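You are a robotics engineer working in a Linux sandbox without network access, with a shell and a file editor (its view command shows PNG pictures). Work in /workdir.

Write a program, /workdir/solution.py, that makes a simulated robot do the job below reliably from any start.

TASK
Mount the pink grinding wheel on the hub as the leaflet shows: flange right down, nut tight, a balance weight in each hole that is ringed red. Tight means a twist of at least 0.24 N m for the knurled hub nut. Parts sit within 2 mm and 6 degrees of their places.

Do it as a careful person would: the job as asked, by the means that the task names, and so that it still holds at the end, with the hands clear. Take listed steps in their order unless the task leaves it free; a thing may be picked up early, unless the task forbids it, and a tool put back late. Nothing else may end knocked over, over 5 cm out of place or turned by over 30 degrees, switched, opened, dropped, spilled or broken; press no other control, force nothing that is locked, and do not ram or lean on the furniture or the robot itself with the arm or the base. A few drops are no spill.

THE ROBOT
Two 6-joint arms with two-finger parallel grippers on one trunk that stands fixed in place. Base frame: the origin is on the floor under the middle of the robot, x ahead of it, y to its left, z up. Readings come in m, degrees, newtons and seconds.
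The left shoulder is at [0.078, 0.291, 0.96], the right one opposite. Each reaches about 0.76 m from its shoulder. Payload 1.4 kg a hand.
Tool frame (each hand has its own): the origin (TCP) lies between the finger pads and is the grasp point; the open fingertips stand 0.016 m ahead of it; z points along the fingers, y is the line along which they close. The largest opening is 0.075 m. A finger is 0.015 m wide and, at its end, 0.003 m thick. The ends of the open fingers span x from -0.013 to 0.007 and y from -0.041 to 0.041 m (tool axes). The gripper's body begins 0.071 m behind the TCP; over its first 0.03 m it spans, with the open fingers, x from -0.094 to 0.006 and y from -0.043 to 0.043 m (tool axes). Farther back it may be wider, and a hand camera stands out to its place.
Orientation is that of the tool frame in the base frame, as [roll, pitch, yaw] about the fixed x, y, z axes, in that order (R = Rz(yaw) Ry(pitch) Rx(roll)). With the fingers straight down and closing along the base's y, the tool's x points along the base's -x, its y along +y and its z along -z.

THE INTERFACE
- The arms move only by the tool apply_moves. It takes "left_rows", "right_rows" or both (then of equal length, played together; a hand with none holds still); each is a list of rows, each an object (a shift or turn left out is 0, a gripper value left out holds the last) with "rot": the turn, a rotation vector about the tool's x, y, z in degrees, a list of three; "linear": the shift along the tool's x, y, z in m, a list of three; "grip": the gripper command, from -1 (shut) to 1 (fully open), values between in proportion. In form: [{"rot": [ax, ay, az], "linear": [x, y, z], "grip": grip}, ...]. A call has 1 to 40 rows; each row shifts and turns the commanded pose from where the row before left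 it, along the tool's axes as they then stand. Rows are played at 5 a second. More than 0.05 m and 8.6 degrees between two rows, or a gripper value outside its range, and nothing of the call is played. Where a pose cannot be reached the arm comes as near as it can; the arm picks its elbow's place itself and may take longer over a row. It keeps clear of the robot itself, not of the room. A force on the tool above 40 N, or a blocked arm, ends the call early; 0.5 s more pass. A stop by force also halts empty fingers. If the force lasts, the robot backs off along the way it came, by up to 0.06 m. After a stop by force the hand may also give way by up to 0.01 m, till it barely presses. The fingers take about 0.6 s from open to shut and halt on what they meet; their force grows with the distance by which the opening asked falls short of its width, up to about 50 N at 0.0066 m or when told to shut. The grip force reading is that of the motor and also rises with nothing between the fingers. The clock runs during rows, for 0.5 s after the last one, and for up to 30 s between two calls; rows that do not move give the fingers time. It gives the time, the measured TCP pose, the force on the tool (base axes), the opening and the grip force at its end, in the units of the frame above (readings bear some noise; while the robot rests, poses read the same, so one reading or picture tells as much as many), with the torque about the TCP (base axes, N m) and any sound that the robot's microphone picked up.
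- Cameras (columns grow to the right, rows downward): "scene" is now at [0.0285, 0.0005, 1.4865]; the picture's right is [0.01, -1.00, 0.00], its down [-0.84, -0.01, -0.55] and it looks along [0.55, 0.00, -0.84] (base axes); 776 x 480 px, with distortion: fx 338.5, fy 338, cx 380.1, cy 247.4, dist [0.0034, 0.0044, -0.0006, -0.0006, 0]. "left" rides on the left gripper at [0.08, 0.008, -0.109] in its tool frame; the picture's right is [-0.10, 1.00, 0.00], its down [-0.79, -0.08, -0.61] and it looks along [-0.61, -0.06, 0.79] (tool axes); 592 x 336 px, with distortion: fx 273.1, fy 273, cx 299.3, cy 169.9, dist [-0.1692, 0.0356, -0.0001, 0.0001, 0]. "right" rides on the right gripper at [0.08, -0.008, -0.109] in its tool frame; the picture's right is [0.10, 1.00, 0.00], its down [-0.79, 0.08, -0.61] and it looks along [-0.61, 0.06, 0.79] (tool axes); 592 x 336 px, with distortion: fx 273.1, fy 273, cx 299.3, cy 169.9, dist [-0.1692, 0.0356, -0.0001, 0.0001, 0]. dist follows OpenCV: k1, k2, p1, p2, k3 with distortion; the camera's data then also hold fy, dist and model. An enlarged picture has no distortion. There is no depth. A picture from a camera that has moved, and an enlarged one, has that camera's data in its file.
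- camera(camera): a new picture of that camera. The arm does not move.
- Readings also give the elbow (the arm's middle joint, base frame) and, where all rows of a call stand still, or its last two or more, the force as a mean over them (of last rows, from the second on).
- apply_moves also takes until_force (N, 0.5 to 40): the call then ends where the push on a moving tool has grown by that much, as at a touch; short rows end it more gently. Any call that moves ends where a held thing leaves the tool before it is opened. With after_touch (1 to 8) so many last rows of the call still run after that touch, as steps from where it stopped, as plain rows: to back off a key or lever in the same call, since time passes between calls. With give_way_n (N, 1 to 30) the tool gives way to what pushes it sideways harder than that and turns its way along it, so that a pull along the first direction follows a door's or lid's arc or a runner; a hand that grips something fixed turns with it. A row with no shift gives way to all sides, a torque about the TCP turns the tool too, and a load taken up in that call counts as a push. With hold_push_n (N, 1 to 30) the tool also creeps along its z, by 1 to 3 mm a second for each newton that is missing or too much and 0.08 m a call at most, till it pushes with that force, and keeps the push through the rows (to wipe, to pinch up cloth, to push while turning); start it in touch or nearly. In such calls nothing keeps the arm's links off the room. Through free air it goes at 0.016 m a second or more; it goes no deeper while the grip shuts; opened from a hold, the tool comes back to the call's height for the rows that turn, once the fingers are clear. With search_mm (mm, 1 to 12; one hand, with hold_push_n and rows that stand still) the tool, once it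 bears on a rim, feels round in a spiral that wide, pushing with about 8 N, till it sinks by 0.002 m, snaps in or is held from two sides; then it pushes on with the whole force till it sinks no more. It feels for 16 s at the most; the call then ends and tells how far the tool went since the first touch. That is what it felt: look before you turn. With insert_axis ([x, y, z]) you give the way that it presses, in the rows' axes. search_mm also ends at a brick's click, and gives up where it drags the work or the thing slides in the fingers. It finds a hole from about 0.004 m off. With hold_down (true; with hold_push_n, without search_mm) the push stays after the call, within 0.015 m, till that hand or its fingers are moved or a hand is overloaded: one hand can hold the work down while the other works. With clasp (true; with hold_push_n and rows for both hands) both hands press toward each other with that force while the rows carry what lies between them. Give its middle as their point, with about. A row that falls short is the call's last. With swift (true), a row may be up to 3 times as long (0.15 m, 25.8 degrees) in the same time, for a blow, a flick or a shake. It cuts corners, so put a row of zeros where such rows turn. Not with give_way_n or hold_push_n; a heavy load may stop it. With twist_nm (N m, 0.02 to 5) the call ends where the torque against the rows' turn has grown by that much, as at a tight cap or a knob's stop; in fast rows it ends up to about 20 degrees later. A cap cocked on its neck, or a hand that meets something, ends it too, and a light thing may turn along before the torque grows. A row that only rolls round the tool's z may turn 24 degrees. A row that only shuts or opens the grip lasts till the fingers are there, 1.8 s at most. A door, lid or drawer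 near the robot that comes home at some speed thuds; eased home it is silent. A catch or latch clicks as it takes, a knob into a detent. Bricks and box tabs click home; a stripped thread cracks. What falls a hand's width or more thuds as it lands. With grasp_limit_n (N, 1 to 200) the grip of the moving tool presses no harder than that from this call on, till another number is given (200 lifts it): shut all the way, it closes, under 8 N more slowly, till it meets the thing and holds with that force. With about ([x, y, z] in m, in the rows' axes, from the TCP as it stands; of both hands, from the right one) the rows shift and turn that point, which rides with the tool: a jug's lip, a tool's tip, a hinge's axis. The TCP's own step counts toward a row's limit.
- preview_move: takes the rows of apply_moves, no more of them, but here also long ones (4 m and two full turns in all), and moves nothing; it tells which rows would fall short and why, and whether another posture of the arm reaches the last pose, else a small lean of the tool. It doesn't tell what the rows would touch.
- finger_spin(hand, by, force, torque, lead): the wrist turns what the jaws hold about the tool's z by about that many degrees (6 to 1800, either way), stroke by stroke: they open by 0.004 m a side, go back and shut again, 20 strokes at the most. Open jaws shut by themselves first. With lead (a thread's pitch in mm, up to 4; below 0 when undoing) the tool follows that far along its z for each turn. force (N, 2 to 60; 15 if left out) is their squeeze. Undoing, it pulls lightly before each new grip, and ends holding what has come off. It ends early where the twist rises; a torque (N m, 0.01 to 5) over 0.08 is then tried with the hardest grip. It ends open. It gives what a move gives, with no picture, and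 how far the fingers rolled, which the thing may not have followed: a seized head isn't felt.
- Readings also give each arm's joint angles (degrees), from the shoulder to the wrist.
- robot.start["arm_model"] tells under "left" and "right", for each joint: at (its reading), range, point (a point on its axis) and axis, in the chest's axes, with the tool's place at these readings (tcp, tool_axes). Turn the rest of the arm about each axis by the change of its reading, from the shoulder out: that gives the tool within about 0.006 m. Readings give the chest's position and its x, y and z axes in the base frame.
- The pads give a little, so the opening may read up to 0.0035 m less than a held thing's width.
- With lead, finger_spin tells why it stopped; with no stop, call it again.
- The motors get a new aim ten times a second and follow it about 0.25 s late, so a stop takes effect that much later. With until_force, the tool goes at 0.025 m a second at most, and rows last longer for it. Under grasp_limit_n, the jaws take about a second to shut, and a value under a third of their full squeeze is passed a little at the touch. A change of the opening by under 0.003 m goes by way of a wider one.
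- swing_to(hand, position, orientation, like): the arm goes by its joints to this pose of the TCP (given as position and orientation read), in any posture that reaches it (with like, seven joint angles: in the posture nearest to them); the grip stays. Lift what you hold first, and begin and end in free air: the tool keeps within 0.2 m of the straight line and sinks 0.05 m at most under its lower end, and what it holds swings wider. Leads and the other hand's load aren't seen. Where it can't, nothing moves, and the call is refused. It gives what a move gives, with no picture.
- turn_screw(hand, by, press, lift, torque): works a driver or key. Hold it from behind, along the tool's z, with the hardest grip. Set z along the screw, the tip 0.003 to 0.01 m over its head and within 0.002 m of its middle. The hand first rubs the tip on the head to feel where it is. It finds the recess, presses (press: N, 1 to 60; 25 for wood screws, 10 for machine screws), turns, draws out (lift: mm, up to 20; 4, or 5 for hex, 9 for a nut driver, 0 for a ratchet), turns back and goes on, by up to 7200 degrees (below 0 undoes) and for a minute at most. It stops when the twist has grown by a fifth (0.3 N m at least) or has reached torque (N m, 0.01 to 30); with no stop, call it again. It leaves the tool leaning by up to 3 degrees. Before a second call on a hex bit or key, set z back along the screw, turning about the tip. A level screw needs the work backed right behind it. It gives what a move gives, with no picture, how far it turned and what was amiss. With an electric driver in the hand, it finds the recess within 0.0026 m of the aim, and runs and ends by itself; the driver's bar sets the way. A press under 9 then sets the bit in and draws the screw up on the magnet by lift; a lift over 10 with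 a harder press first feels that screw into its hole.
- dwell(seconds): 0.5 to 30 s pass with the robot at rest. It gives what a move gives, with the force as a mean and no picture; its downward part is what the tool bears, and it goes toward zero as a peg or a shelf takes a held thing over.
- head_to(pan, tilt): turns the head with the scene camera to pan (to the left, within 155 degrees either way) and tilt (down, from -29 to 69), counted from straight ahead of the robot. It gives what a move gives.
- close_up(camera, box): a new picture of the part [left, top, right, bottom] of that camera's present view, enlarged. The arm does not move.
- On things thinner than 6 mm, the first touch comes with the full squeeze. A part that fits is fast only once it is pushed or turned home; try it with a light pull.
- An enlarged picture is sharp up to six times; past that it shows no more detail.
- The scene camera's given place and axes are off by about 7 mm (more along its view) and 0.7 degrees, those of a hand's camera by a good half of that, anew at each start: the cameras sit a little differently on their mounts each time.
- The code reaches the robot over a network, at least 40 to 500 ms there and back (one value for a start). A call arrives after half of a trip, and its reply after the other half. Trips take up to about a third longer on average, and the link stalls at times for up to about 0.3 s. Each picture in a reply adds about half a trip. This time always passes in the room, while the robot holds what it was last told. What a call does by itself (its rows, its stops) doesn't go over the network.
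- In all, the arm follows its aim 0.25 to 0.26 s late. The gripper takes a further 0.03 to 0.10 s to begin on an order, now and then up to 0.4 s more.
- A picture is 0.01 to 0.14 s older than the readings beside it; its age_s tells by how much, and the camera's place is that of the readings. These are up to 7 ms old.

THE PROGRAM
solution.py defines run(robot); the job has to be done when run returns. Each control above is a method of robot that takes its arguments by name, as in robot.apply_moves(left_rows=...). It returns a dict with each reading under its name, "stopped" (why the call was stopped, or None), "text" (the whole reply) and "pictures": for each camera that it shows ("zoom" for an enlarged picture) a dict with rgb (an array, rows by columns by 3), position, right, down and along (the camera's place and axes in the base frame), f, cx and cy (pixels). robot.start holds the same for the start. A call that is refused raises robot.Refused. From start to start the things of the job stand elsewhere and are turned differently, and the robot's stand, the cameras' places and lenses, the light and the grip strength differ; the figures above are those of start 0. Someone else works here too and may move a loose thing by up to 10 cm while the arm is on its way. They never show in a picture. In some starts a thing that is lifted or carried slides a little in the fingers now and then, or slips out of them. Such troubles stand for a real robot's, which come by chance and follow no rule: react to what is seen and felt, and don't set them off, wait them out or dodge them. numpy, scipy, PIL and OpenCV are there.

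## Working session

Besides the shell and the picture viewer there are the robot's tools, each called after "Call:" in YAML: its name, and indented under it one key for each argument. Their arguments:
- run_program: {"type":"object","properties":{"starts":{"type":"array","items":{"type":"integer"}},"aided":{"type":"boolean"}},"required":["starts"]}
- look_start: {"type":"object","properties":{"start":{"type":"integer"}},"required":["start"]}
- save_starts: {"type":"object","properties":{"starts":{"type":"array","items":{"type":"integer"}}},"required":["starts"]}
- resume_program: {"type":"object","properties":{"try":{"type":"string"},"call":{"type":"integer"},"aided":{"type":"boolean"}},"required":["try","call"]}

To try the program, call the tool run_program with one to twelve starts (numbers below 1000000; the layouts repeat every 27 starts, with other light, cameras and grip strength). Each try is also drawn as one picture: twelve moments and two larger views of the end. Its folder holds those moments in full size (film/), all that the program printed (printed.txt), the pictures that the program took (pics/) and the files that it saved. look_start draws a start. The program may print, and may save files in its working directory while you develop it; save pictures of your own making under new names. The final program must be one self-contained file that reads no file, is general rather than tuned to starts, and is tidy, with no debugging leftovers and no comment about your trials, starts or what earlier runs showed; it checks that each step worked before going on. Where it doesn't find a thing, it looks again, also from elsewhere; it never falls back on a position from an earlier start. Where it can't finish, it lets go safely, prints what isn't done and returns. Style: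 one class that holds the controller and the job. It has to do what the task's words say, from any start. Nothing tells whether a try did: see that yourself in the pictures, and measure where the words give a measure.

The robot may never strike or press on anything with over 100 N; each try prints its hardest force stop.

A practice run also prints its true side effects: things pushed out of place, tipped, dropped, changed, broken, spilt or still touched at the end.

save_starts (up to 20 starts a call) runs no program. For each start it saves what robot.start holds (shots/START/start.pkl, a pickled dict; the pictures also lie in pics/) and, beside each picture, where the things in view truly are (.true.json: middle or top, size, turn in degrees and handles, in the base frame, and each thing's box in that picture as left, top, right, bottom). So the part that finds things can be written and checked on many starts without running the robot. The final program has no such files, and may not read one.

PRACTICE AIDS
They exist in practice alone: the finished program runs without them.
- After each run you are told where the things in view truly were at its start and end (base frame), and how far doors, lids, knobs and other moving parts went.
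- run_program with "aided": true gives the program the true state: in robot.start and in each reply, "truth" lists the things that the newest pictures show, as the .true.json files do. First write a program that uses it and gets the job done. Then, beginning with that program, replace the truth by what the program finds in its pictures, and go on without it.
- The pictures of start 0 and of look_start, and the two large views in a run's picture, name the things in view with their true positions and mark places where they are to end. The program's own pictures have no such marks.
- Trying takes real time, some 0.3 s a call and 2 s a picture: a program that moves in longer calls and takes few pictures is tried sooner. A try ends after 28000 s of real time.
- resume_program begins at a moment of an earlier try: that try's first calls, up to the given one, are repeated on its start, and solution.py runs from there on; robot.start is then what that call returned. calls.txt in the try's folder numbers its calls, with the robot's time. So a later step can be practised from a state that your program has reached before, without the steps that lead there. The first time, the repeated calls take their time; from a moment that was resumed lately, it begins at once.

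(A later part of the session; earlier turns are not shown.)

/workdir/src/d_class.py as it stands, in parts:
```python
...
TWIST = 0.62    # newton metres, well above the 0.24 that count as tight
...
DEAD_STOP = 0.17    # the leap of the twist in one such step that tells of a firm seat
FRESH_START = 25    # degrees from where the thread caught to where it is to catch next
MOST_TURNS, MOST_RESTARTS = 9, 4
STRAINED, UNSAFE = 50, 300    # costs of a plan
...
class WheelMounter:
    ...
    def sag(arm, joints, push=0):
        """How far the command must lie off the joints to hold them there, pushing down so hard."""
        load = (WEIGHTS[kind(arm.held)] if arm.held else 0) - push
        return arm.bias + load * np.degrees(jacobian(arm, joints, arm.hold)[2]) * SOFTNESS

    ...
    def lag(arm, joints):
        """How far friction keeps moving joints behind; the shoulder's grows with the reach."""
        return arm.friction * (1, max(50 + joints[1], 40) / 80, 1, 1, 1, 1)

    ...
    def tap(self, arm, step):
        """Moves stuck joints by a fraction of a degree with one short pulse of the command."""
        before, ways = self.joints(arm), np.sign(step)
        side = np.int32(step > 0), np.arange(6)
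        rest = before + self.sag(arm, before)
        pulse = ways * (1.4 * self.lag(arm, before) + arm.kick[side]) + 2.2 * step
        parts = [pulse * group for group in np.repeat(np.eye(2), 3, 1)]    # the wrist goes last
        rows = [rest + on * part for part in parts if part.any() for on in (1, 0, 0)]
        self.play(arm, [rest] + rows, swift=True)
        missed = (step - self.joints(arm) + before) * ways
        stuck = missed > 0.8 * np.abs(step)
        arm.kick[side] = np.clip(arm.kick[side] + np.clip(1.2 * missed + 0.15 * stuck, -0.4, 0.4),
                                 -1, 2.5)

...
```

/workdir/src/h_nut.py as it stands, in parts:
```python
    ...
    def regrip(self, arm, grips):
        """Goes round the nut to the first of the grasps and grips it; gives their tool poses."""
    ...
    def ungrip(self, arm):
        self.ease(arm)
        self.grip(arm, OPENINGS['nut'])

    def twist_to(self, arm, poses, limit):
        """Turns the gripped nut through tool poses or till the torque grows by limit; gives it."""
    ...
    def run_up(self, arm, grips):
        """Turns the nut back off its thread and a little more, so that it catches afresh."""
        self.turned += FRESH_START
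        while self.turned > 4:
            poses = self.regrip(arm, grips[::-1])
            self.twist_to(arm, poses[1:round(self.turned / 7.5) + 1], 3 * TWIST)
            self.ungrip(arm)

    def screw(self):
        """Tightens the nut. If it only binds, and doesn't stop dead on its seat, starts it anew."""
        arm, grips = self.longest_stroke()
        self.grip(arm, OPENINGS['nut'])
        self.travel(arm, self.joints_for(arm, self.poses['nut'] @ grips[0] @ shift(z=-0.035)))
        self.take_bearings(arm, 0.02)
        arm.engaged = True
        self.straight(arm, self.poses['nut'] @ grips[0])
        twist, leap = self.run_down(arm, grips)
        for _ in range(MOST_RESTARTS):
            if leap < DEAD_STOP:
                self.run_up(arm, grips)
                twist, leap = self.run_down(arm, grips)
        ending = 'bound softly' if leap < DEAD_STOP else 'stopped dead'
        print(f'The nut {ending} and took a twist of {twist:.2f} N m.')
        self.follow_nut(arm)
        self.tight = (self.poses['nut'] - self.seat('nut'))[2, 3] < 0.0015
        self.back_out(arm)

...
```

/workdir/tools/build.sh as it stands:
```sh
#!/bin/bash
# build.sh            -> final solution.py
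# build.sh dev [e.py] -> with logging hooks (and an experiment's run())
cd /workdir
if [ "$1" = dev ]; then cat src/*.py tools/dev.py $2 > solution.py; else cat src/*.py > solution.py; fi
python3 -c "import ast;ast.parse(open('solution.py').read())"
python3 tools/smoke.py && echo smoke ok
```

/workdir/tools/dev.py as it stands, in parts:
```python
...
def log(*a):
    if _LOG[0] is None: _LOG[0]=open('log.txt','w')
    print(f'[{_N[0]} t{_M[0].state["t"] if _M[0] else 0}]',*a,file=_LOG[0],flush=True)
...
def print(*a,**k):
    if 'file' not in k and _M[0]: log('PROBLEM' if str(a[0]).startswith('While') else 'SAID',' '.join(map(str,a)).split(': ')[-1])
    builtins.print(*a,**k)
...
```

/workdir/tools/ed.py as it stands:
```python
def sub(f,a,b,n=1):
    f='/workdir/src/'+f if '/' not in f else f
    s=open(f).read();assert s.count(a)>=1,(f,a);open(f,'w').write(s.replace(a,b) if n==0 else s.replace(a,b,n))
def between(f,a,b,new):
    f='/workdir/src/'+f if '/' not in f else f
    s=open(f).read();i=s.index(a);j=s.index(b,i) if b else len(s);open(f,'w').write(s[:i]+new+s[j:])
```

```bash
cd /workdir; cat tools/nutmap.py; cat tools/e_nutmap.py; python3 tools/nutmap.py 089 2>&1 | cut -c1-700
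```

```text
import re,glob,sys
R=[]
for d in sorted(glob.glob(f'runs/{sys.argv[1]}_start*')):
    L=open(d+'/log.txt').read()
    m=re.search(r'NUTMAP placed (\S+) phase (\S+)',L)
    if not m: continue
    out=[f'== {d[5:]} placed {m[1]} phase {m[2]} H '+' '.join(re.findall(r'NUTH (.*)',L)[-4:])]
    for s,f in re.findall(r'NUTMAP (\[\(.*?\)\]) (.*)',L):
        pts=eval(s);out.append('   '+' '.join(f'{t}:{int(q*100)}' for t,q in pts if q>0.19 and t<14)+f' .. {pts[0]} {pts[-1]} {f}')
    R.append((float(m[2]),'\n'.join(out)))
for _,t in sorted(R): print(t)

class Enough(Exception): pass
_T=dict(total=None,last=None)
def _stroke(self, arm, poses, enough):
    def total(expect=0):
        t=self.robot.camera(camera=arm.name).get('truth') or []
        t=t['things'] if isinstance(t,dict) else t
        y=[x['yaw'] for x in t if x['name'].endswith('nut')][0]
        _T['fl']=[x['yaw'] for x in t if x['name'].endswith('flange')]
        if _T['last'] is None: _T['total']=-2160;log('NUTMAP placed',y,'phase',(y+30)%60-30)
        else: _T['total']+=(_T['last']-y-expect+180)%360-180+expect
        _T['last']=y;return _T['total']
    def height():
        h=[]
        for _ in range(2): self.follow_nut(arm);h.append((self.poses['nut']-self.seat('nut'))[2,3]*1000)
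        return round(float(np.mean(h)),2)
    total();self.grip(arm, 0);t=total()
    N=self.seat('nut');g0=inv(N)@poses[0];at=lambda a:N@turn('z',-np.asarray(a,float))@g0
    span=7.5*(len(poses)-1)
    if t<-70:
        n=int(min(span,-48-t)/7.5)
        torque=self.twist_to(arm,poses[1:n+1],4);total(n*7.5)
        self.ease(arm);self.grip(arm,OPENINGS['nut']);log('NUTH',_T['total'],height());return 0.1
    def sweep(angles,done):
        out=[]
        for a in angles:
            q=self.twist_to(arm,at([a]),4);t=total();out.append((int(t),round(abs(q),2)))
            if done(t,q): break
        self.ease(arm);log('NUTMAP',out,_T['fl']);return a
    a=sweep(np.arange(2.5,span,2.5),lambda t,q:t>35 or q>0.75)
    b=sweep(np.arange(a-2.5,0,-2.5),lambda t,q:t<-32)
    a=sweep(np.arange(b+2.5,span,2.5),lambda t,q:t>60 or q>0.95)
    self.grip(arm,OPENINGS['nut']);log('NUTH',total(),height());self.back_out(arm);raise Enough()
WheelMounter.stroke=_stroke
def run(robot):
    _T.update(total=None,last=None)
    try: WheelMounter(robot).work()
    except Enough: pass
== 089_start204 placed 154.0 phase -26.0 H -531.0 2.13 -299.0 1.14 -69.0 0.23 62.0 0.18
   -21:21 -18:26 -16:30 7:20 10:22 12:24 .. (-67, 0.08) (36, 0.51) [-91.0]
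   13:25 11:23 -12:20 -14:33 -16:28 -18:28 -21:21 .. (36, 0.16) (-35, 0.15) [-90.0]
   -21:22 -19:23 -16:26 -14:27 -11:34 9:23 12:22 .. (-33, 0.12) (61, 0.99) [-92.0]
== 089_start194 placed -136.0 phase -16.0 H -362.0 1.69 -211.0 1.05 -61.0 0.37 -1.0 0.09
   -24:22 -21:24 -19:28 -17:31 -15:32 -13:34 -10:41 -8:45 -6:48 -3:48 -1:50 -1:78 .. (-59, 0.09) (-1, 0.78) [-89.0]
   -1:32 -1:41 -3:55 -5:48 -8:49 -10:42 -13:32 -16:32 -18:31 -21:26 -24:22 .. (-1, 0.32) (-34, 0.13) [-89.0]
   -22:22 -20:26 -18:31 -15:34 -13:37 -11:37 -8:40 -6:44 -4:45 -1:51 -1:74 -1:103 .. (-32, 0.12) (-1, 1.03) [-89.0]
== 089_start206 placed -130.0 phase -10.0 H -361.0 0.98 -136.0 0.03 -54.0 0.34 0.0 0.12
   -20:22 -17:28 -15:28 -12:38 -11:33 -8:40 -6:44 -3:47 -1:45 0:64 0:82 .. (-51, 0.1) (0, 0.82) [-90.0]
   0:40 0:33 0:48 -2:43 -4:49 -7:43 -10:37 -13:32 -15:30 -18:28 -20:23 .. (0, 0.4) (-34, 0.08) [-90.0]
   -20:24 -19:24 -16:27 -14:28 -11:38 -10:37 -7:42 -6:46 -3:44 -2:46 0:61 0:84 0:82 0:77 0:86 0:89 0:73 0:65 0:64 0:51 0:40 0:50 0:74 0:92 0:106 .. (-32, 0.11) (0, 1.06) [-90.0]
== 089_start187 placed -7.0 phase -7.0 H -358.0 1.49 -205.0 0.86 -54.0 0.22 0.0 0.08
   -16:31 -14:36 -11:36 -9:39 -7:46 -5:48 -3:48 0:51 0:85 .. (-51, 0.09) (0, 0.85) [-90.0]
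   0:23 0:42 -2:48 -4:47 -6:51 -9:46 -12:35 -14:39 -17:26 .. (0, 0.23) (-34, 0.11) [-90.0]
   -16:28 -13:31 -11:39 -9:38 -7:48 -5:48 -2:48 0:63 0:90 0:101 .. (-33, 0.12) (0, 1.01) [-90.0]
== 089_start186 placed -126.0 phase -6.0 H -241.0 1.12 -121.0 0.62 -54.0 0.33 0.0 0.12
   -15:31 -12:35 -10:39 -8:39 -6:40 -3:50 -1:44 0:65 0:87 .. (-51, 0.09) (0, 0.87) [-89.0]
   0:42 -1:43 -3:45 -6:47 -8:40 -11:40 -13:32 .. (0, 0.42) (-34, 0.12) [-89.0]
   -15:20 -13:28 -11:32 -9:42 -7:41 -4:49 -2:47 0:55 0:85 0:94 0:85 0:76 0:65 0:56 0:54 0:63 0:75 0:96 .. (-33, 0.09) (0, 0.96) [-89.0]
== 089_start190 placed -118.0 phase 2.0 H -292.0 1.17 -160.0 0.63 -50.0 0.23 0.0 -0.03
   -7:42 -5:43 -3:45 0:49 0:71 0:85 .. (-47, 0.12) (0, 0.85) [-90.0]
   0:26 -1:33 -2:48 -4:45 -6:48 .. (0, 0.26) (-33, 0.09) [-90.0]
   -7:41 -5:47 -2:45 0:61 0:82 0:97 .. (-31, 0.11) (0, 0.97) [-90.0]
== 089_start205 placed 139.0 phase 19.0 H -272.0 1.15 -138.0 0.59 -48.0 0.27 51.0 0.02
   5:21 8:23 10:24 12:30 .. (-45, 0.05) (38, 0.74) [-90.0]
   12:34 10:32 7:28 4:23 .. (38, 0.17) (-34, 0.13) [-90.0]
   3:22 5:20 8:27 10:31 12:30 .. (-32, 0.1) (51, 0.54) [-91.0]
```

```bash
cd /workdir && awk -F'[][ ]' '$2>=466 && $2<=526' runs/090_start202/log.txt | cut -c1-170
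```

```text
[466 t795.1]   grip (0,) 0.0307 54.3
[467 t803.0]   TWIST 29 -0.14 Mz -0.14 turned 938 nut h 4.1
[469 t805.7]   grip (0.048,) 0.0475 0.0
[470 t805.7]   fit x q 0.72 d [ 0.7  5.6 -0.5  0.2  0.5  0.2] at [449.5 159.9 739.8] tilt 0.6
[471 t805.7]   fit nut q 0.70 d [-0.  -0.   1.  -0.1  0.  -0. ] at [448.8 155.  845.5] tilt 0.5
[473 t815.3]     follow l 30 [-18.  42.  73.  74.  17. 111.] err [ 0.38  0.47 -0.69  0.41  0.14  0.43] bias [ 0.1 -0.6 -0.1  0.2 -0.1  0. ] lag [0.2 1.5 1.  1.3 1.1 1.2]
[474 t815.3]   fit x q 0.77 d [-1.3 -4.6 -0.2 -0.5  0.  -0.4] at [447.5 149.6 740.2] tilt 0.9
[475 t815.3]   fit nut q 0.76 d [ 0.  -0.1 -0.2  0.3 -0.  -0. ] at [448.8 154.9 845.3] tilt 0.1
[476 t818.5]     tap [-0.51  0.    0.    0.27  0.55  0.  ] got [ 0.08 -0.02  0.01  0.03  0.46 -0.2 ]
[477 t818.5]   fit x q 0.76 d [-0.8 -0.9 -0.6  0.2  0.1 -0.3] at [447.9 153.3 739.7] tilt 0.3
[478 t818.5]   fit nut q 0.76 d [ 0.  -0.   0.1  0.2 -0.1  0. ] at [448.8 154.9 845.4] tilt 0.2
[479 t821.7]     tap [-0.69  0.    0.    0.21  0.18  0.  ] got [ 0.25  0.04 -0.07  0.07  0.3   0.18]
[480 t821.7]   fit x q 0.76 d [-0.3  0.1 -0.6 -0.   0.1 -0.4] at [448.5 154.3 739.7] tilt 0.5
[481 t821.7]   fit nut q 0.77 d [ 0.  -0.   0.   0.2 -0.1  0. ] at [448.8 154.9 845.4] tilt 0.2
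[482 t825.0]     tap [-0.81  0.    0.    0.23  0.03  0.  ] got [ 0.33  0.04 -0.09  0.31 -0.07 -0.21]
[483 t825.0]   fit x q 0.75 d [-0.   0.1 -0.6  0.1  0.1 -0.1] at [448.8 154.3 739.7] tilt 0.3
[484 t825.0]   fit nut q 0.76 d [-0.  -0.  -0.   0.1 -0.1  0. ] at [448.8 154.9 845.4] tilt 0.3
[485 t828.1]     tap [-1.15  0.    0.   -0.1   0.    0.  ] got [ 0.5  -0.04  0.02 -0.11 -0.07  0.08]
[486 t828.1]   fit x q 0.76 d [-0.6 -0.7 -0.5  0.1  0.  -0.5] at [448.2 153.6 739.8] tilt 0.3
[487 t828.1]   fit nut q 0.78 d [ 0.  -0.  -0.   0.2 -0.   0. ] at [448.8 154.9 845.4] tilt 0.2
[488 t831.1]     follow l 1 [-18.  42.  73.  74.  17. 111.] err [ 0.67  0.01 -0.04  0.1   0.15  0.16] bias [-0.1 -0.6 -0.1  0.2 -0.1  0. ] lag [0.4 1.5 1.  1.3 1.1 1.2]
[489 t831.1]   fit x q 0.77 d [-1.3 -1.4 -0.7 -0.1  0.2 -0.5] at [447.5 152.9 739.7] tilt 0.5
[490 t831.1]   fit nut q 0.77 d [-0.  -0.  -0.1  0.2 -0.1  0. ] at [448.8 154.9 845.3] tilt 0.2
[491 t833.7]     tap [-0.75  0.    0.    0.    0.    0.  ] got [-0.1  -0.01 -0.02 -0.02 -0.22 -0.13]
[492 t833.7]   fit x q 0.74 d [-0.1  0.8 -0.6  0.3  0.  -0.3] at [448.6 155.1 739.7] tilt 0.1
[493 t833.7]   fit nut q 0.76 d [ 0.  -0.   0.   0.3 -0.  -0. ] at [448.8 154.9 845.3] tilt 0.2
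[494 t836.9]     tap [-0.66  0.    0.    0.06  0.    0.  ] got [-0.09  0.01 -0.07  0.03  0.14 -0.09]
[495 t836.9]   fit x q 0.75 d [-0.3 -0.4 -0.5 -0.1  0.1 -0.2] at [448.5 153.8 739.8] tilt 0.5
[496 t836.9]   fit nut q 0.76 d [ 0.  -0.   0.   0.2  0.  -0. ] at [448.8 154.9 845.4] tilt 0.2
[497 t839.5]     tap [-0.5  0.   0.   0.   0.   0. ] got [-0.01  0.06 -0.11  0.06 -0.08  0.11]
[498 t839.5]   fit x q 0.76 d [-0.3  0.3 -0.7  0.1  0.1 -0.5] at [448.5 154.6 739.6] tilt 0.3
[499 t839.5]   fit nut q 0.73 d [ 0.  -0.  -0.   0.2  0.  -0. ] at [448.8 154.9 845.4] tilt 0.2
[500 t842.7]     tap [-0.47  0.    0.    0.07  0.    0.  ] got [ 0.11 -0.05  0.04 -0.    0.06 -0.11]
[501 t842.7]   fit x q 0.76 d [-0.6 -0.2 -0.5  0.   0.1 -0.2] at [448.2 154.  739.8] tilt 0.4
[502 t842.7]   fit nut q 0.76 d [ 0.  -0.  -0.   0.2 -0.  -0. ] at [448.8 154.9 845.3] tilt 0.2
[503 t845.9]     tap [-0.54  0.    0.    0.06  0.    0.  ] got [-0.1   0.1  -0.2   0.33  0.    0.16]
[504 t845.9]   fit x q 0.77 d [-0.6 -1.  -0.7  0.1  0.2 -0.6] at [448.1 153.3 739.7] tilt 0.4
[505 t845.9]   fit nut q 0.75 d [ 0.  -0.   0.   0.3  0.  -0. ] at [448.8 154.9 845.4] tilt 0.1
[506 t849.2]     tap [-0.53  0.    0.   -0.09  0.    0.  ] got [ 0.24 -0.03  0.03 -0.17  0.08 -0.01]
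[507 t849.2]   fit x q 0.76 d [-0.5  1.  -0.6  0.   0.2 -0.1] at [448.3 155.2 739.7] tilt 0.5
[508 t849.2]   fit nut q 0.75 d [-0.  -0.  -0.   0.2 -0.1  0. ] at [448.8 154.9 845.3] tilt 0.2
[509 t852.4]     tap [-0.57  0.    0.    0.11  0.    0.  ] got [-0.12 -0.06  0.04  0.16 -0.12 -0.14]
[510 t852.4]   fit x q 0.78 d [-1.1 -1.4 -0.6  0.2  0.1 -0.4] at [447.7 152.9 739.7] tilt 0.3
[511 t852.4]   fit nut q 0.77 d [-0.  -0.   0.1  0.2 -0.   0. ] at [448.8 154.9 845.4] tilt 0.2
[512 t855.6]     tap [-0.71  0.    0.   -0.06  0.    0.  ] got [ 0.32 -0.1   0.16 -0.35  0.05  0.13]
[513 t855.6]   fit x q 0.74 d [ 0.4  0.5 -0.6 -0.  -0.  -0.4] at [449.2 154.8 739.7] tilt 0.4
[514 t855.6]   fit nut q 0.77 d [ 0.  -0.1  0.   0.2 -0.   0. ] at [448.9 154.9 845.4] tilt 0.2
[515 t859.0]     tap [-0.86  0.    0.    0.08  0.    0.  ] got [ 0.27  0.1  -0.18  0.41 -0.04  0.06]
[516 t859.0]   fit x q 0.75 d [-1.1  0.  -0.6  0.1  0.2 -0.5] at [447.6 154.3 739.8] tilt 0.4
[517 t859.0]   fit nut q 0.77 d [-0.  -0.  -0.1  0.2 -0.1  0. ] at [448.8 154.9 845.3] tilt 0.2
[518 t862.3]     tap [-1.14  0.    0.   -0.05  0.    0.  ] got [ 0.11  0.05 -0.16  0.    0.09 -0.12]
[519 t862.3]   fit x q 0.76 d [-0.4 -1.6 -0.4 -0.1  0.1 -0.3] at [448.4 152.7 739.9] tilt 0.5
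[520 t862.3]   fit nut q 0.77 d [-0.  -0.   0.   0.1 -0.1  0. ] at [448.8 154.9 845.4] tilt 0.3
[521 t865.1]     follow l 1 [-19.  42.  73.  75.  17. 111.] err [-0.01 -0.01  0.04 -0.   -0.07  0.18] bias [-0.1 -0.6 -0.1  0.2 -0.1  0. ] lag [0.4 1.5 1.  1.3 1.1 1.2]
[522 t865.1]   fit x q 0.77 d [-0.8 -0.3 -1.   0.1  0.1 -0.5] at [447.9 153.9 739.3] tilt 0.4
[523 t865.1]   fit nut q 0.73 d [ 0.  -0.1 -0.   0.2  0.  -0. ] at [448.8 154.9 845.3] tilt 0.2
[523 t865.1]   settle 50 calls, left [-0.6 -0.4 -1.1  0.1 -0.8  0.5]
[524 t868.1]   grip (0,) 0.0307 54.4
[525 t875.9]   TWIST 29 -0.13 Mz -0.13 turned 721 nut h 5.0
```

```bash
cd /workdir && cat > /tmp/t.py <<'E'
import re,glob,numpy as np
S=[];G=[]
for f in glob.glob('runs/08[459]_*/log.txt'):
    for a,b in re.findall(r'tap \[(.*?)\] got \[(.*?)\]',open(f).read()):
        S.append(np.array(a.split(),float));G.append(np.array(b.split(),float))
S=np.array(S);G=np.array(G);print(len(S))
for j in range(6):
    o=[]
    for lo,hi in((.02,.1),(.1,.2),(.2,.35),(.35,.55),(.55,.8),(.8,1.3)):
        k=(abs(S[:,j])>lo)&(abs(S[:,j])<=hi)
        g=G[k,j]*np.sign(S[k,j]);o.append('%d: %.2f>%.2f±%.2f'%(k.sum(),abs(S[k,j]).mean(),g.mean(),g.std()))
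    print(j,' | '.join(o))
E
python3 /tmp/t.py
```

```text
1481
0 29: 0.08>0.04±0.14 | 88: 0.16>0.13±0.16 | 145: 0.28>0.20±0.21 | 108: 0.44>0.29±0.22 | 32: 0.65>0.17±0.26 | 8: 0.95>-0.14±0.27
1 22: 0.07>0.07±0.16 | 61: 0.17>0.15±0.25 | 205: 0.28>0.23±0.26 | 146: 0.43>0.43±0.39 | 56: 0.66>0.63±0.45 | 22: 0.95>0.78±0.45
2 0: nan>nan±nan | 0: nan>nan±nan | 16: 0.32>0.12±0.72 | 72: 0.47>0.41±0.63 | 76: 0.67>0.19±0.70 | 52: 0.98>0.02±0.79
3 172: 0.07>0.14±0.27 | 294: 0.15>0.20±0.29 | 333: 0.27>0.28±0.31 | 230: 0.44>0.45±0.36 | 147: 0.66>0.66±0.35 | 83: 0.98>0.98±0.42
4 252: 0.07>0.10±0.17 | 255: 0.15>0.17±0.16 | 214: 0.27>0.26±0.16 | 149: 0.45>0.45±0.19 | 81: 0.66>0.65±0.17 | 57: 0.94>0.89±0.21
5 0: nan>nan±nan | 0: nan>nan±nan | 1: 0.33>0.22±0.00 | 5: 0.52>0.62±0.14 | 22: 0.67>0.62±0.37 | 8: 1.02>0.96±0.12/tmp/t.py:11: RuntimeWarning: Mean of empty slice.
  g=G[k,j]*np.sign(S[k,j]);o.append('%d: %.2f>%.2f±%.2f'%(k.sum(),abs(S[k,j]).mean(),g.mean(),g.std()))
numpy/_core/_methods.py:144: RuntimeWarning: invalid value encountered in scalar divide
  ret = ret.dtype.type(ret / rcount)
numpy/_core/_methods.py:222: RuntimeWarning: Degrees of freedom <= 0 for slice
  ret = _var(a, axis=axis, dtype=dtype, out=out, ddof=ddof,
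numpy/_core/_methods.py:180: RuntimeWarning: invalid value encountered in divide
  arrmean = um.true_divide(arrmean, div, out=arrmean,
numpy/_core/_methods.py:214: RuntimeWarning: invalid value encountered in scalar divide
  ret = ret.dtype.type(ret / rcount)
```

```bash
cd /workdir && cat > /tmp/p.py <<'E'
exec(open('tools/ed.py').read())
sub('d_class.py',"""        rest = before + self.sag(arm, before)
        pulse = ways * (1.4 * self.lag(arm, before) + arm.kick[side]) + 2.2 * step
""","""        lasting = (step - np.clip(step, -0.35, 0.35)) * (1, 0, 1, 0, 0, 0)    # these spring back
        rest = before + self.sag(arm, before) + lasting
        pulse = ways * (1.4 * self.lag(arm, before) + arm.kick[side]) + 2.2 * (step - lasting)
""")
sub('d_class.py',"""FRESH_START = 25    # degrees from where the thread caught to where it is to catch next
""","""LEAD_IN = 17    # degrees that the loose nut turns before its thread catches
FRESH_START = 19    # degrees from where the thread caught to where it is to catch next
""")
between('h_nut.py',"        self.turned += FRESH_START","    def screw","""        self.turned += FRESH_START
        while self.turned + LEAD_IN > 4:
            poses = self.regrip(arm, grips[::-1])
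            self.twist_to(arm, poses[1:round((self.turned + LEAD_IN) / 7.5) + 1], 3 * TWIST)
            self.ungrip(arm)

""")
E
python3 /tmp/p.py; cp /tmp/t.py tools/taps.py; awk 'length>100' src/*; tools/build.sh dev
```

```text
smoke ok
```

Call:
run_program:
  starts: [210,211,212,213,214,215,216,217,218,219,220,221]

```text
start 210: the program ran to its end; ended at 2395 s after 1747 calls; force stops 1, the hardest at 40 N; side effects: none; picture: runs/091_start210/film.png
truly, at the start (base frame, m): pink grinding wheel middle [0.461, 0.319, 0.814], turned -98.0 degrees; wheel flange middle [0.63, 0.003, 0.751], turned 175.0 degrees; balance weight middle [0.471, -0.022, 0.766], turned -85.0 degrees; balance weight middle [0.533, -0.187, 0.751], turned -96.0 degrees; knurled hub nut middle [0.407, -0.018, 0.748], turned -31.0 degrees; small beech block middle [0.473, -0.044, 0.751], turned -85.0 degrees; wheel cradle middle [0.461, 0.319, 0.762], turned -98.0 degrees
truly, at the end (base frame, m): pink grinding wheel middle [0.502, 0.1, 0.81], turned 112.0 degrees; wheel flange middle [0.502, 0.1, 0.829], turned -87.0 degrees; balance weight middle [0.471, -0.022, 0.766], turned -85.0 degrees; balance weight middle [0.533, -0.187, 0.751], turned -96.0 degrees; knurled hub nut middle [0.477, 0.047, 0.826], turned -43.0 degrees; wheel cradle middle [0.461, 0.319, 0.762], turned -98.0 degrees
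While mounting the nut: the left arm was stopped in row 8 (left hand): the force on the tool passed its limit at 40 N (the readings are from after the stop); the commanded pose is now the measured one.
While mounting the nut: the fingers missed the nut.
While mounting the nut: the nut is nowhere to be seen.
While mounting the nut: the nut is nowhere to be seen.
While mounting the nut: the nut is nowhere to be seen.
While mounting the nut: the nut is nowhere to be seen.
While mounting the nut: the nut is nowhere to be seen.
While mounting the nut: the nut is nowhere to be seen.
Not done: mounting the nut, the first weight, the second weight.

start 211: the program ran to its end; ended at 1253 s after 760 calls; force stops 0; side effects: none; picture: runs/091_start211/film.png
truly, at the start (base frame, m): pink grinding wheel middle [0.526, 0.368, 0.814], turned -71.0 degrees; wheel flange middle [0.561, 0.007, 0.751], turned -85.0 degrees; balance weight middle [0.354, -0.057, 0.751], turned 1.0 degrees; balance weight middle [0.354, -0.091, 0.751], turned -35.0 degrees; knurled hub nut middle [0.375, 0.169, 0.748], turned 138.0 degrees; small beech block middle [0.442, -0.06, 0.751], turned -90.0 degrees; wheel cradle middle [0.526, 0.368, 0.762], turned -71.0 degrees
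truly, at the end (base frame, m): pink grinding wheel middle [0.502, 0.15, 0.81], turned 91.0 degrees; wheel flange middle [0.502, 0.15, 0.829], turned -90.0 degrees; balance weight middle [0.524, 0.128, 0.832], turned 45.0 degrees; balance weight middle [0.502, 0.181, 0.832], turned -57.0 degrees; knurled hub nut middle [0.502, 0.15, 0.848], turned 111.0 degrees
The nut stopped dead and took a twist of 0.69 N m.
While mounting the second weight: the second weight is not where it was.
Done: wheel, flange, nut and both weights are mounted.

start 212: the program ran to its end; ended at 3291 s after 1393 calls; force stops 0; side effects: none; picture: runs/091_start212/film.png
truly, at the start (base frame, m): pink grinding wheel middle [0.419, 0.337, 0.814], turned -73.0 degrees; wheel flange middle [0.574, 0.03, 0.751], turned 23.0 degrees; balance weight middle [0.347, 0.013, 0.751], turned 155.0 degrees; balance weight middle [0.448, -0.102, 0.751], turned -112.0 degrees; knurled hub nut middle [0.299, 0.194, 0.748], turned 128.0 degrees; small beech block middle [0.392, -0.06, 0.751], turned -90.0 degrees; wheel cradle middle [0.419, 0.337, 0.762], turned -73.0 degrees
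truly, at the end (base frame, m): pink grinding wheel middle [0.452, 0.15, 0.81], turned -74.0 degrees; wheel flange middle [0.452, 0.15, 0.829], turned -91.0 degrees; balance weight middle [0.473, 0.128, 0.832], turned 123.0 degrees; balance weight middle [0.453, 0.181, 0.832], turned -158.0 degrees; knurled hub nut middle [0.452, 0.15, 0.848], turned -126.0 degrees; wheel cradle middle [0.419, 0.337, 0.762], turned -73.0 degrees
While mounting the flange: the flange is not where it was.
The nut stopped dead and took a twist of 0.66 N m.
Done: wheel, flange, nut and both weights are mounted.

start 213: the program ran to its end; ended at 930 s after 603 calls; force stops 0; side effects: none; picture: runs/091_start213/film.png
truly, at the start (base frame, m): pink grinding wheel middle [0.482, 0.25, 0.814], turned -128.0 degrees; wheel flange middle [0.61, -0.052, 0.751], turned 63.0 degrees; balance weight middle [0.394, -0.102, 0.751], turned -173.0 degrees; balance weight middle [0.431, -0.206, 0.751], turned 54.0 degrees; knurled hub nut middle [0.437, -0.024, 0.748], turned -134.0 degrees; small beech block middle [0.492, -0.11, 0.751], turned -90.0 degrees; wheel cradle middle [0.482, 0.25, 0.762], turned -128.0 degrees
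truly, at the end (base frame, m): pink grinding wheel middle [0.552, 0.1, 0.81], turned -154.0 degrees; wheel flange middle [0.552, 0.1, 0.829], turned -90.0 degrees; balance weight middle [0.552, 0.131, 0.832], turned 165.0 degrees; balance weight middle [0.573, 0.078, 0.832], turned 99.0 degrees; knurled hub nut middle [0.552, 0.1, 0.848], turned -125.0 degrees
The nut stopped dead and took a twist of 0.92 N m.
Done: wheel, flange, nut and both weights are mounted.

start 214: the program ran to its end; ended at 874 s after 612 calls; force stops 0; side effects: none; picture: runs/091_start214/film.png
truly, at the start (base frame, m): pink grinding wheel middle [0.519, 0.188, 0.814], turned -109.0 degrees; wheel flange middle [0.601, -0.052, 0.751], turned -85.0 degrees; balance weight middle [0.382, -0.121, 0.751], turned 51.0 degrees; balance weight middle [0.501, -0.189, 0.751], turned 75.0 degrees; knurled hub nut middle [0.447, -0.056, 0.748], turned -43.0 degrees; small beech block middle [0.442, -0.16, 0.751], turned -90.0 degrees; wheel cradle middle [0.519, 0.188, 0.762], turned -109.0 degrees
truly, at the end (base frame, m): pink grinding wheel middle [0.502, 0.05, 0.81], turned -142.0 degrees; wheel flange middle [0.502, 0.05, 0.829], turned -89.0 degrees; balance weight middle [0.501, 0.08, 0.832], turned 1.0 degrees; balance weight middle [0.524, 0.029, 0.832], turned 104.0 degrees; knurled hub nut middle [0.502, 0.05, 0.848], turned -111.0 degrees
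While mounting the nut: the nut is not where it was.
While mounting the nut: the nut slipped out of the fingers.
The nut stopped dead and took a twist of 0.76 N m.
Done: wheel, flange, nut and both weights are mounted.

start 215: the program ran to its end; ended at 835 s after 559 calls; force stops 0; side effects: none; picture: runs/091_start215/film.png
truly, at the start (base frame, m): pink grinding wheel middle [0.412, 0.234, 0.814], turned -100.0 degrees; wheel flange middle [0.606, -0.024, 0.751], turned -9.0 degrees; balance weight middle [0.456, -0.044, 0.751], turned 53.0 degrees; balance weight middle [0.404, -0.109, 0.751], turned -25.0 degrees; knurled hub nut middle [0.421, 0.035, 0.748], turned 109.0 degrees; wheel cradle middle [0.412, 0.234, 0.762], turned -100.0 degrees; small beech block middle [0.492, -0.11, 0.751], turned -90.0 degrees
truly, at the end (base frame, m): pink grinding wheel middle [0.552, 0.1, 0.81], turned 146.0 degrees; wheel flange middle [0.552, 0.1, 0.829], turned -90.0 degrees; balance weight middle [0.552, 0.131, 0.832], turned 16.0 degrees; balance weight middle [0.574, 0.079, 0.832], turned 6.0 degrees; knurled hub nut middle [0.552, 0.1, 0.848], turned 110.0 degrees
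The nut stopped dead and took a twist of 0.77 N m.
Done: wheel, flange, nut and both weights are mounted.

start 216: the program ran to its end; ended at 1064 s after 663 calls; force stops 0; side effects: none; picture: runs/091_start216/film.png
truly, at the start (base frame, m): pink grinding wheel middle [0.454, 0.209, 0.814], turned -65.0 degrees; wheel flange middle [0.591, -0.06, 0.751], turned 71.0 degrees; balance weight middle [0.373, -0.084, 0.751], turned -16.0 degrees; balance weight middle [0.503, -0.178, 0.751], turned -109.0 degrees; knurled hub nut middle [0.41, 0.051, 0.748], turned -154.0 degrees; wheel cradle middle [0.454, 0.209, 0.762], turned -65.0 degrees; small beech block middle [0.442, -0.16, 0.751], turned -90.0 degrees
truly, at the end (base frame, m): pink grinding wheel middle [0.502, 0.05, 0.81], turned -64.0 degrees; wheel flange middle [0.502, 0.05, 0.829], turned -90.0 degrees; balance weight middle [0.373, -0.084, 0.751], turned -16.0 degrees; balance weight middle [0.503, -0.178, 0.751], turned -109.0 degrees; knurled hub nut middle [0.502, 0.05, 0.848], turned 60.0 degrees
While mounting the flange: the flange slipped out of the fingers.
While mounting the nut: the nut slipped out of the fingers.
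While mounting the nut: the nut is nowhere to be seen.
While mounting the nut: the nut is nowhere to be seen.
While mounting the nut: the nut is nowhere to be seen.
While mounting the nut: the nut is nowhere to be seen.
While mounting the nut: the nut is nowhere to be seen.
While mounting the nut: the nut is nowhere to be seen.
While mounting the nut: the nut is nowhere to be seen.
Not done: mounting the nut, the first weight, the second weight.

start 217: the program ran to its end; ended at 1091 s after 703 calls; force stops 0; side effects: none; picture: runs/091_start217/film.png
truly, at the start (base frame, m): pink grinding wheel middle [0.529, 0.329, 0.814], turned -122.0 degrees; wheel flange middle [0.65, -0.072, 0.751], turned 147.0 degrees; balance weight middle [0.439, -0.05, 0.751], turned -106.0 degrees; balance weight middle [0.398, -0.09, 0.751], turned -165.0 degrees; knurled hub nut middle [0.415, 0.093, 0.748], turned -73.0 degrees; wheel cradle middle [0.529, 0.329, 0.762], turned -122.0 degrees; small beech block middle [0.492, -0.06, 0.751], turned -90.0 degrees
truly, at the end (base frame, m): pink grinding wheel middle [0.552, 0.15, 0.81], turned -156.0 degrees; wheel flange middle [0.552, 0.15, 0.829], turned -90.0 degrees; balance weight middle [0.552, 0.18, 0.832], turned -157.0 degrees; balance weight middle [0.574, 0.128, 0.832], turned -82.0 degrees; knurled hub nut middle [0.552, 0.15, 0.848], turned -58.0 degrees
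The nut stopped dead and took a twist of 0.97 N m.
Done: wheel, flange, nut and both weights are mounted.

start 218: the program ran to its end; ended at 1790 s after 1056 calls; force stops 0; side effects: none; picture: runs/091_start218/film.png
truly, at the start (base frame, m): pink grinding wheel middle [0.46, 0.215, 0.814], turned -103.0 degrees; wheel flange middle [0.678, 0.025, 0.751], turned -43.0 degrees; balance weight middle [0.444, -0.148, 0.751], turned 89.0 degrees; balance weight middle [0.562, -0.193, 0.751], turned 48.0 degrees; knurled hub nut middle [0.441, -0.007, 0.748], turned 57.0 degrees; wheel cradle middle [0.46, 0.215, 0.762], turned -103.0 degrees; small beech block middle [0.492, -0.11, 0.751], turned -90.0 degrees
truly, at the end (base frame, m): pink grinding wheel middle [0.552, 0.1, 0.81], turned 137.0 degrees; wheel flange middle [0.552, 0.1, 0.829], turned -92.0 degrees; balance weight middle [0.553, 0.13, 0.832], turned 33.0 degrees; balance weight middle [0.573, 0.077, 0.832], turned 92.0 degrees; knurled hub nut middle [0.552, 0.1, 0.848], turned 110.0 degrees
While mounting the flange: the flange slipped out of the fingers.
The nut stopped dead and took a twist of 0.73 N m.
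Done: wheel, flange, nut and both weights are mounted.

start 219: the program ran to its end; ended at 866 s after 500 calls; force stops 0; side effects: none; picture: runs/091_start219/film.png
truly, at the start (base frame, m): pink grinding wheel middle [0.438, 0.369, 0.814], turned -112.0 degrees; wheel flange middle [0.492, -0.018, 0.751], turned -120.0 degrees; balance weight middle [0.405, 0.004, 0.751], turned 131.0 degrees; balance weight middle [0.475, -0.126, 0.751], turned 36.0 degrees; knurled hub nut middle [0.267, 0.153, 0.748], turned -83.0 degrees; wheel cradle middle [0.438, 0.369, 0.762], turned -112.0 degrees; small beech block middle [0.392, -0.06, 0.751], turned -90.0 degrees; leaflet middle [0.669, 0.239, 0.873], turned -91.0 degrees
truly, at the end (base frame, m): pink grinding wheel middle [0.452, 0.15, 0.81], turned 127.0 degrees; wheel flange middle [0.452, 0.15, 0.829], turned -89.0 degrees; balance weight middle [0.474, 0.128, 0.832], turned -167.0 degrees; balance weight middle [0.451, 0.18, 0.832], turned 7.0 degrees; knurled hub nut middle [0.452, 0.15, 0.848], turned -61.0 degrees; wheel cradle middle [0.44, 0.368, 0.762], turned -112.0 degrees
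While mounting the wheel: the wheel slipped out of the fingers.
The nut stopped dead and took a twist of 0.74 N m.
Done: wheel, flange, nut and both weights are mounted.

start 220: the program ran to its end; ended at 1871 s after 1064 calls; force stops 0; side effects: none; picture: runs/091_start220/film.png
truly, at the start (base frame, m): pink grinding wheel middle [0.414, 0.164, 0.814], turned -63.0 degrees; wheel flange middle [0.55, -0.066, 0.751], turned -21.0 degrees; balance weight middle [0.386, -0.036, 0.751], turned 40.0 degrees; balance weight middle [0.376, -0.179, 0.751], turned -165.0 degrees; knurled hub nut middle [0.362, 0.021, 0.748], turned -31.0 degrees; wheel cradle middle [0.414, 0.164, 0.762], turned -63.0 degrees; small beech block middle [0.442, -0.16, 0.751], turned -90.0 degrees
truly, at the end (base frame, m): pink grinding wheel middle [0.502, 0.05, 0.81], turned -70.0 degrees; wheel flange middle [0.502, 0.05, 0.829], turned -89.0 degrees; balance weight middle [0.501, 0.081, 0.832], turned 0.0 degrees; balance weight middle [0.524, 0.029, 0.832], turned -133.0 degrees; knurled hub nut middle [0.502, 0.05, 0.848], turned 59.0 degrees
The nut stopped dead and took a twist of 0.87 N m.
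Done: wheel, flange, nut and both weights are mounted.

start 221: the program ran to its end; ended at 946 s after 669 calls; force stops 0; side effects: none; picture: runs/091_start221/film.png
truly, at the start (base frame, m): pink grinding wheel middle [0.606, 0.159, 0.814], turned -73.0 degrees; wheel flange middle [0.539, -0.114, 0.751], turned -28.0 degrees; balance weight middle [0.371, -0.088, 0.751], turned 144.0 degrees; balance weight middle [0.373, -0.127, 0.751], turned -151.0 degrees; knurled hub nut middle [0.44, -0.014, 0.748], turned -127.0 degrees; small beech block middle [0.442, -0.16, 0.751], turned -90.0 degrees; wheel cradle middle [0.606, 0.159, 0.762], turned -73.0 degrees
truly, at the end (base frame, m): pink grinding wheel middle [0.502, 0.05, 0.81], turned -29.0 degrees; wheel flange middle [0.502, 0.05, 0.829], turned -89.0 degrees; balance weight middle [0.502, 0.081, 0.832], turned 107.0 degrees; balance weight middle [0.524, 0.029, 0.832], turned -119.0 degrees; knurled hub nut middle [0.502, 0.05, 0.848], turned -113.0 degrees
While mounting the nut: the nut is not where it was.
The nut stopped dead and took a twist of 0.93 N m.
Done: wheel, flange, nut and both weights are mounted.
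```

```bash
cd /workdir; cp -r src backup/src_091; grep -H "RUNDOWN" runs/091_*/log.txt | sed 's/runs.091_//; s/.log.txt//' | tr '\n' ';'; echo; for s in 210 216; do echo == $s; grep "PROBLEM\|INSPECT nut\|SCREW\|PLAN nut\|RUNDOWN\|TEXT" runs/091_start$s/log.txt | cut -c1-190 | head -36; done; sed -i 's/08\[459\]_/091_/' tools/taps.py; python3 tools/taps.py 2>/dev/null
```

```text
start210:[527 t823.2] RUNDOWN 0.71 0.09 2211;start210:[1257 t1807.3] RUNDOWN 0.64 0.08 2191;start211:[446 t630.7] RUNDOWN 0.69 0.10 2199;start211:[621 t1085.7] RUNDOWN 0.69 0.30 2213;start212:[449 t832.8] RUNDOWN 0.69 0.14 2196;start212:[652 t1396.1] RUNDOWN 0.64 0.14 2201;start212:[858 t1965.9] RUNDOWN 0.64 0.07 2204;start212:[1055 t2529.7] RUNDOWN 0.67 0.11 2196;start212:[1245 t3077.2] RUNDOWN 0.66 0.27 2159;start213:[470 t754.1] RUNDOWN 0.92 0.36 2170;start214:[473 t710.3] RUNDOWN 0.76 0.32 2183;start215:[437 t685.5] RUNDOWN 0.77 0.32 2184;start217:[542 t894.3] RUNDOWN 0.97 0.73 2160;start218:[531 t876.7] RUNDOWN 0.73 0.11 2215;start218:[846 t1529.3] RUNDOWN 0.73 0.34 2155;start219:[365 t676.0] RUNDOWN 0.74 0.31 2167;start220:[402 t602.9] RUNDOWN 0.66 0.04 2206;start220:[670 t1167.9] RUNDOWN 0.63 0.02 2209;start220:[920 t1712.6] RUNDOWN 0.87 0.36 2169;start221:[512 t765.6] RUNDOWN 0.93 0.34 2161;
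== 210
[214 t288.6] PLAN nut 4.9 left lean 20 [-44.  49.  86.  25.  -9. -24.] [-26.  41.  76.  41.  -4.  -6.] [510.47  97.16 843.98]
[266 t359.4] INSPECT nut q 0.74 aside -0.0 height 9.9 tilt 0.6 yaw -0.0
[268 t359.4] SCREW []
[286 t382.1] TEXT apply_moves ['stopped in row 3 (left hand): the torque grew by the amount asked; the commanded pose is now the measured one']
[356 t481.2] TEXT apply_moves ['stopped in row 3 (left hand): the torque grew by the amount asked; the commanded pose is now the measured one']
[504 t784.8] TEXT apply_moves ['stopped in row 18 (left hand): the torque grew by the amount asked; the commanded pose is now the measured one']
[527 t823.2] RUNDOWN 0.71 0.09 2211
[900 t1282.8] TEXT apply_moves ['stopped in row 8 (left hand): the force on the tool passed its limit at 40 N (the readings are from after the stop); the commanded pose is now the measured o
[901 t1286.0] PROBLEM the force on the tool passed its limit at 40 N (the readings are from after the stop); the commanded pose is now the measured one.
[911 t1298.3] INSPECT nut q 0.75 aside -0.0 height 8.5 tilt 0.7 yaw -0.0
[913 t1298.3] SCREW []
[937 t1326.5] TEXT apply_moves ['stopped in row 3 (left hand): the torque grew by the amount asked; the commanded pose is now the measured one']
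[1074 t1501.1] TEXT apply_moves ['stopped in row 3 (left hand): the torque grew by the amount asked; the commanded pose is now the measured one']
[1228 t1762.2] TEXT apply_moves ['stopped in row 22 (left hand): the torque grew by the amount asked; the commanded pose is now the measured one']
[1257 t1807.3] RUNDOWN 0.64 0.08 2191
[1487 t2151.6] PROBLEM the fingers missed the nut.
[1497 t2163.4] INSPECT nut q 0.29 aside 0.2 height -6.4 tilt 0.8 yaw 0.0
[1531 t2198.8] PROBLEM the nut is nowhere to be seen.
[1538 t2201.7] INSPECT nut q 0.26 aside 0.2 height -6.4 tilt 0.8 yaw -0.0
[1571 t2235.9] PROBLEM the nut is nowhere to be seen.
[1578 t2238.8] INSPECT nut q 0.28 aside 0.2 height -6.4 tilt 0.8 yaw 0.0
[1611 t2273.7] PROBLEM the nut is nowhere to be seen.
[1618 t2276.6] INSPECT nut q 0.27 aside 0.1 height -6.4 tilt 0.8 yaw 0.0
[1651 t2311.3] PROBLEM the nut is nowhere to be seen.
[1658 t2314.2] INSPECT nut q 0.27 aside 0.2 height -6.4 tilt 0.8 yaw 0.0
[1690 t2348.9] PROBLEM the nut is nowhere to be seen.
[1697 t2351.8] INSPECT nut q 0.28 aside 0.2 height -6.4 tilt 0.8 yaw -0.0
[1731 t2386.8] PROBLEM the nut is nowhere to be seen.
[1738 t2389.7] INSPECT nut q 0.27 aside 0.1 height -6.4 tilt 0.8 yaw -0.0
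== 216
[156 t292.9] TEXT apply_moves ['stopped in row 8 (left hand): the held thing left the tool; the commanded pose is now the measured one']
[157 t296.8] PROBLEM the flange slipped out of the fingers.
[240 t436.4] PLAN nut 2.1 left lean 35 [-42.  35. 118.  -5. -21. -26.] [-31.  34.  93.  16.  -3.   1.] [508.16  47.04 839.94]
[252 t466.9] PROBLEM the nut slipped out of the fingers.
[262 t481.0] INSPECT nut q 0.35 aside 0.1 height -6.1 tilt 0.5 yaw 0.1
[265 t481.0] PLAN nut 9.8 left lean 20 [-46.  43.  97.  24. -16. -42.] [-31.  47.  66.  45.  -3.   1.] [508.16  47.04 839.94]
[345 t624.8] INSPECT nut q 0.74 aside 0.3 height -4.5 tilt 0.4 yaw -0.1
[382 t682.0] PROBLEM the nut is nowhere to be seen.
[389 t686.0] INSPECT nut q 0.72 aside 0.3 height -4.5 tilt 0.4 yaw -0.1
[426 t742.0] PROBLEM the nut is nowhere to be seen.
[433 t746.0] INSPECT nut q 0.72 aside 0.3 height -4.5 tilt 0.4 yaw -0.1
[470 t802.2] PROBLEM the nut is nowhere to be seen.
[477 t806.2] INSPECT nut q 0.72 aside 0.3 height -4.5 tilt 0.4 yaw -0.1
[514 t863.4] PROBLEM the nut is nowhere to be seen.
[521 t867.4] INSPECT nut q 0.72 aside 0.3 height -4.5 tilt 0.4 yaw -0.1
[558 t925.0] PROBLEM the nut is nowhere to be seen.
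[565 t929.2] INSPECT nut q 0.73 aside 0.3 height -4.5 tilt 0.4 yaw -0.1
[602 t986.3] PROBLEM the nut is nowhere to be seen.
[609 t990.4] INSPECT nut q 0.73 aside 0.3 height -4.5 tilt 0.4 yaw -0.1
[647 t1048.1] PROBLEM the nut is nowhere to be seen.
[654 t1052.1] INSPECT nut q 0.73 aside 0.3 height -4.5 tilt 0.4 yaw -0.1
725
0 8: 0.08>0.12±0.18 | 28: 0.16>0.13±0.14 | 65: 0.28>0.20±0.19 | 49: 0.44>0.36±0.26 | 9: 0.66>0.54±0.15 | 4: 0.95>0.95±0.40
1 11: 0.07>0.04±0.07 | 26: 0.17>0.18±0.21 | 108: 0.28>0.22±0.30 | 75: 0.43>0.38±0.36 | 28: 0.65>0.71±0.57 | 3: 0.92>0.83±0.48
2 0: nan>nan±nan | 0: nan>nan±nan | 6: 0.29>0.25±0.47 | 49: 0.49>0.32±0.75 | 50: 0.66>0.17±0.97 | 32: 1.03>-0.06±0.77
3 92: 0.07>0.21±0.30 | 152: 0.15>0.21±0.33 | 159: 0.28>0.36±0.37 | 101: 0.45>0.44±0.41 | 63: 0.65>0.55±0.40 | 36: 1.00>0.97±0.43
4 125: 0.07>0.09±0.13 | 117: 0.15>0.18±0.16 | 114: 0.27>0.24±0.17 | 60: 0.42>0.43±0.24 | 23: 0.64>0.61±0.13 | 13: 0.95>0.92±0.22
5 0: nan>nan±nan | 0: nan>nan±nan | 2: 0.29>0.29±0.11 | 2: 0.44>0.34±0.13 | 5: 0.66>0.75±0.12 | 3: 0.97>0.76±0.38
```

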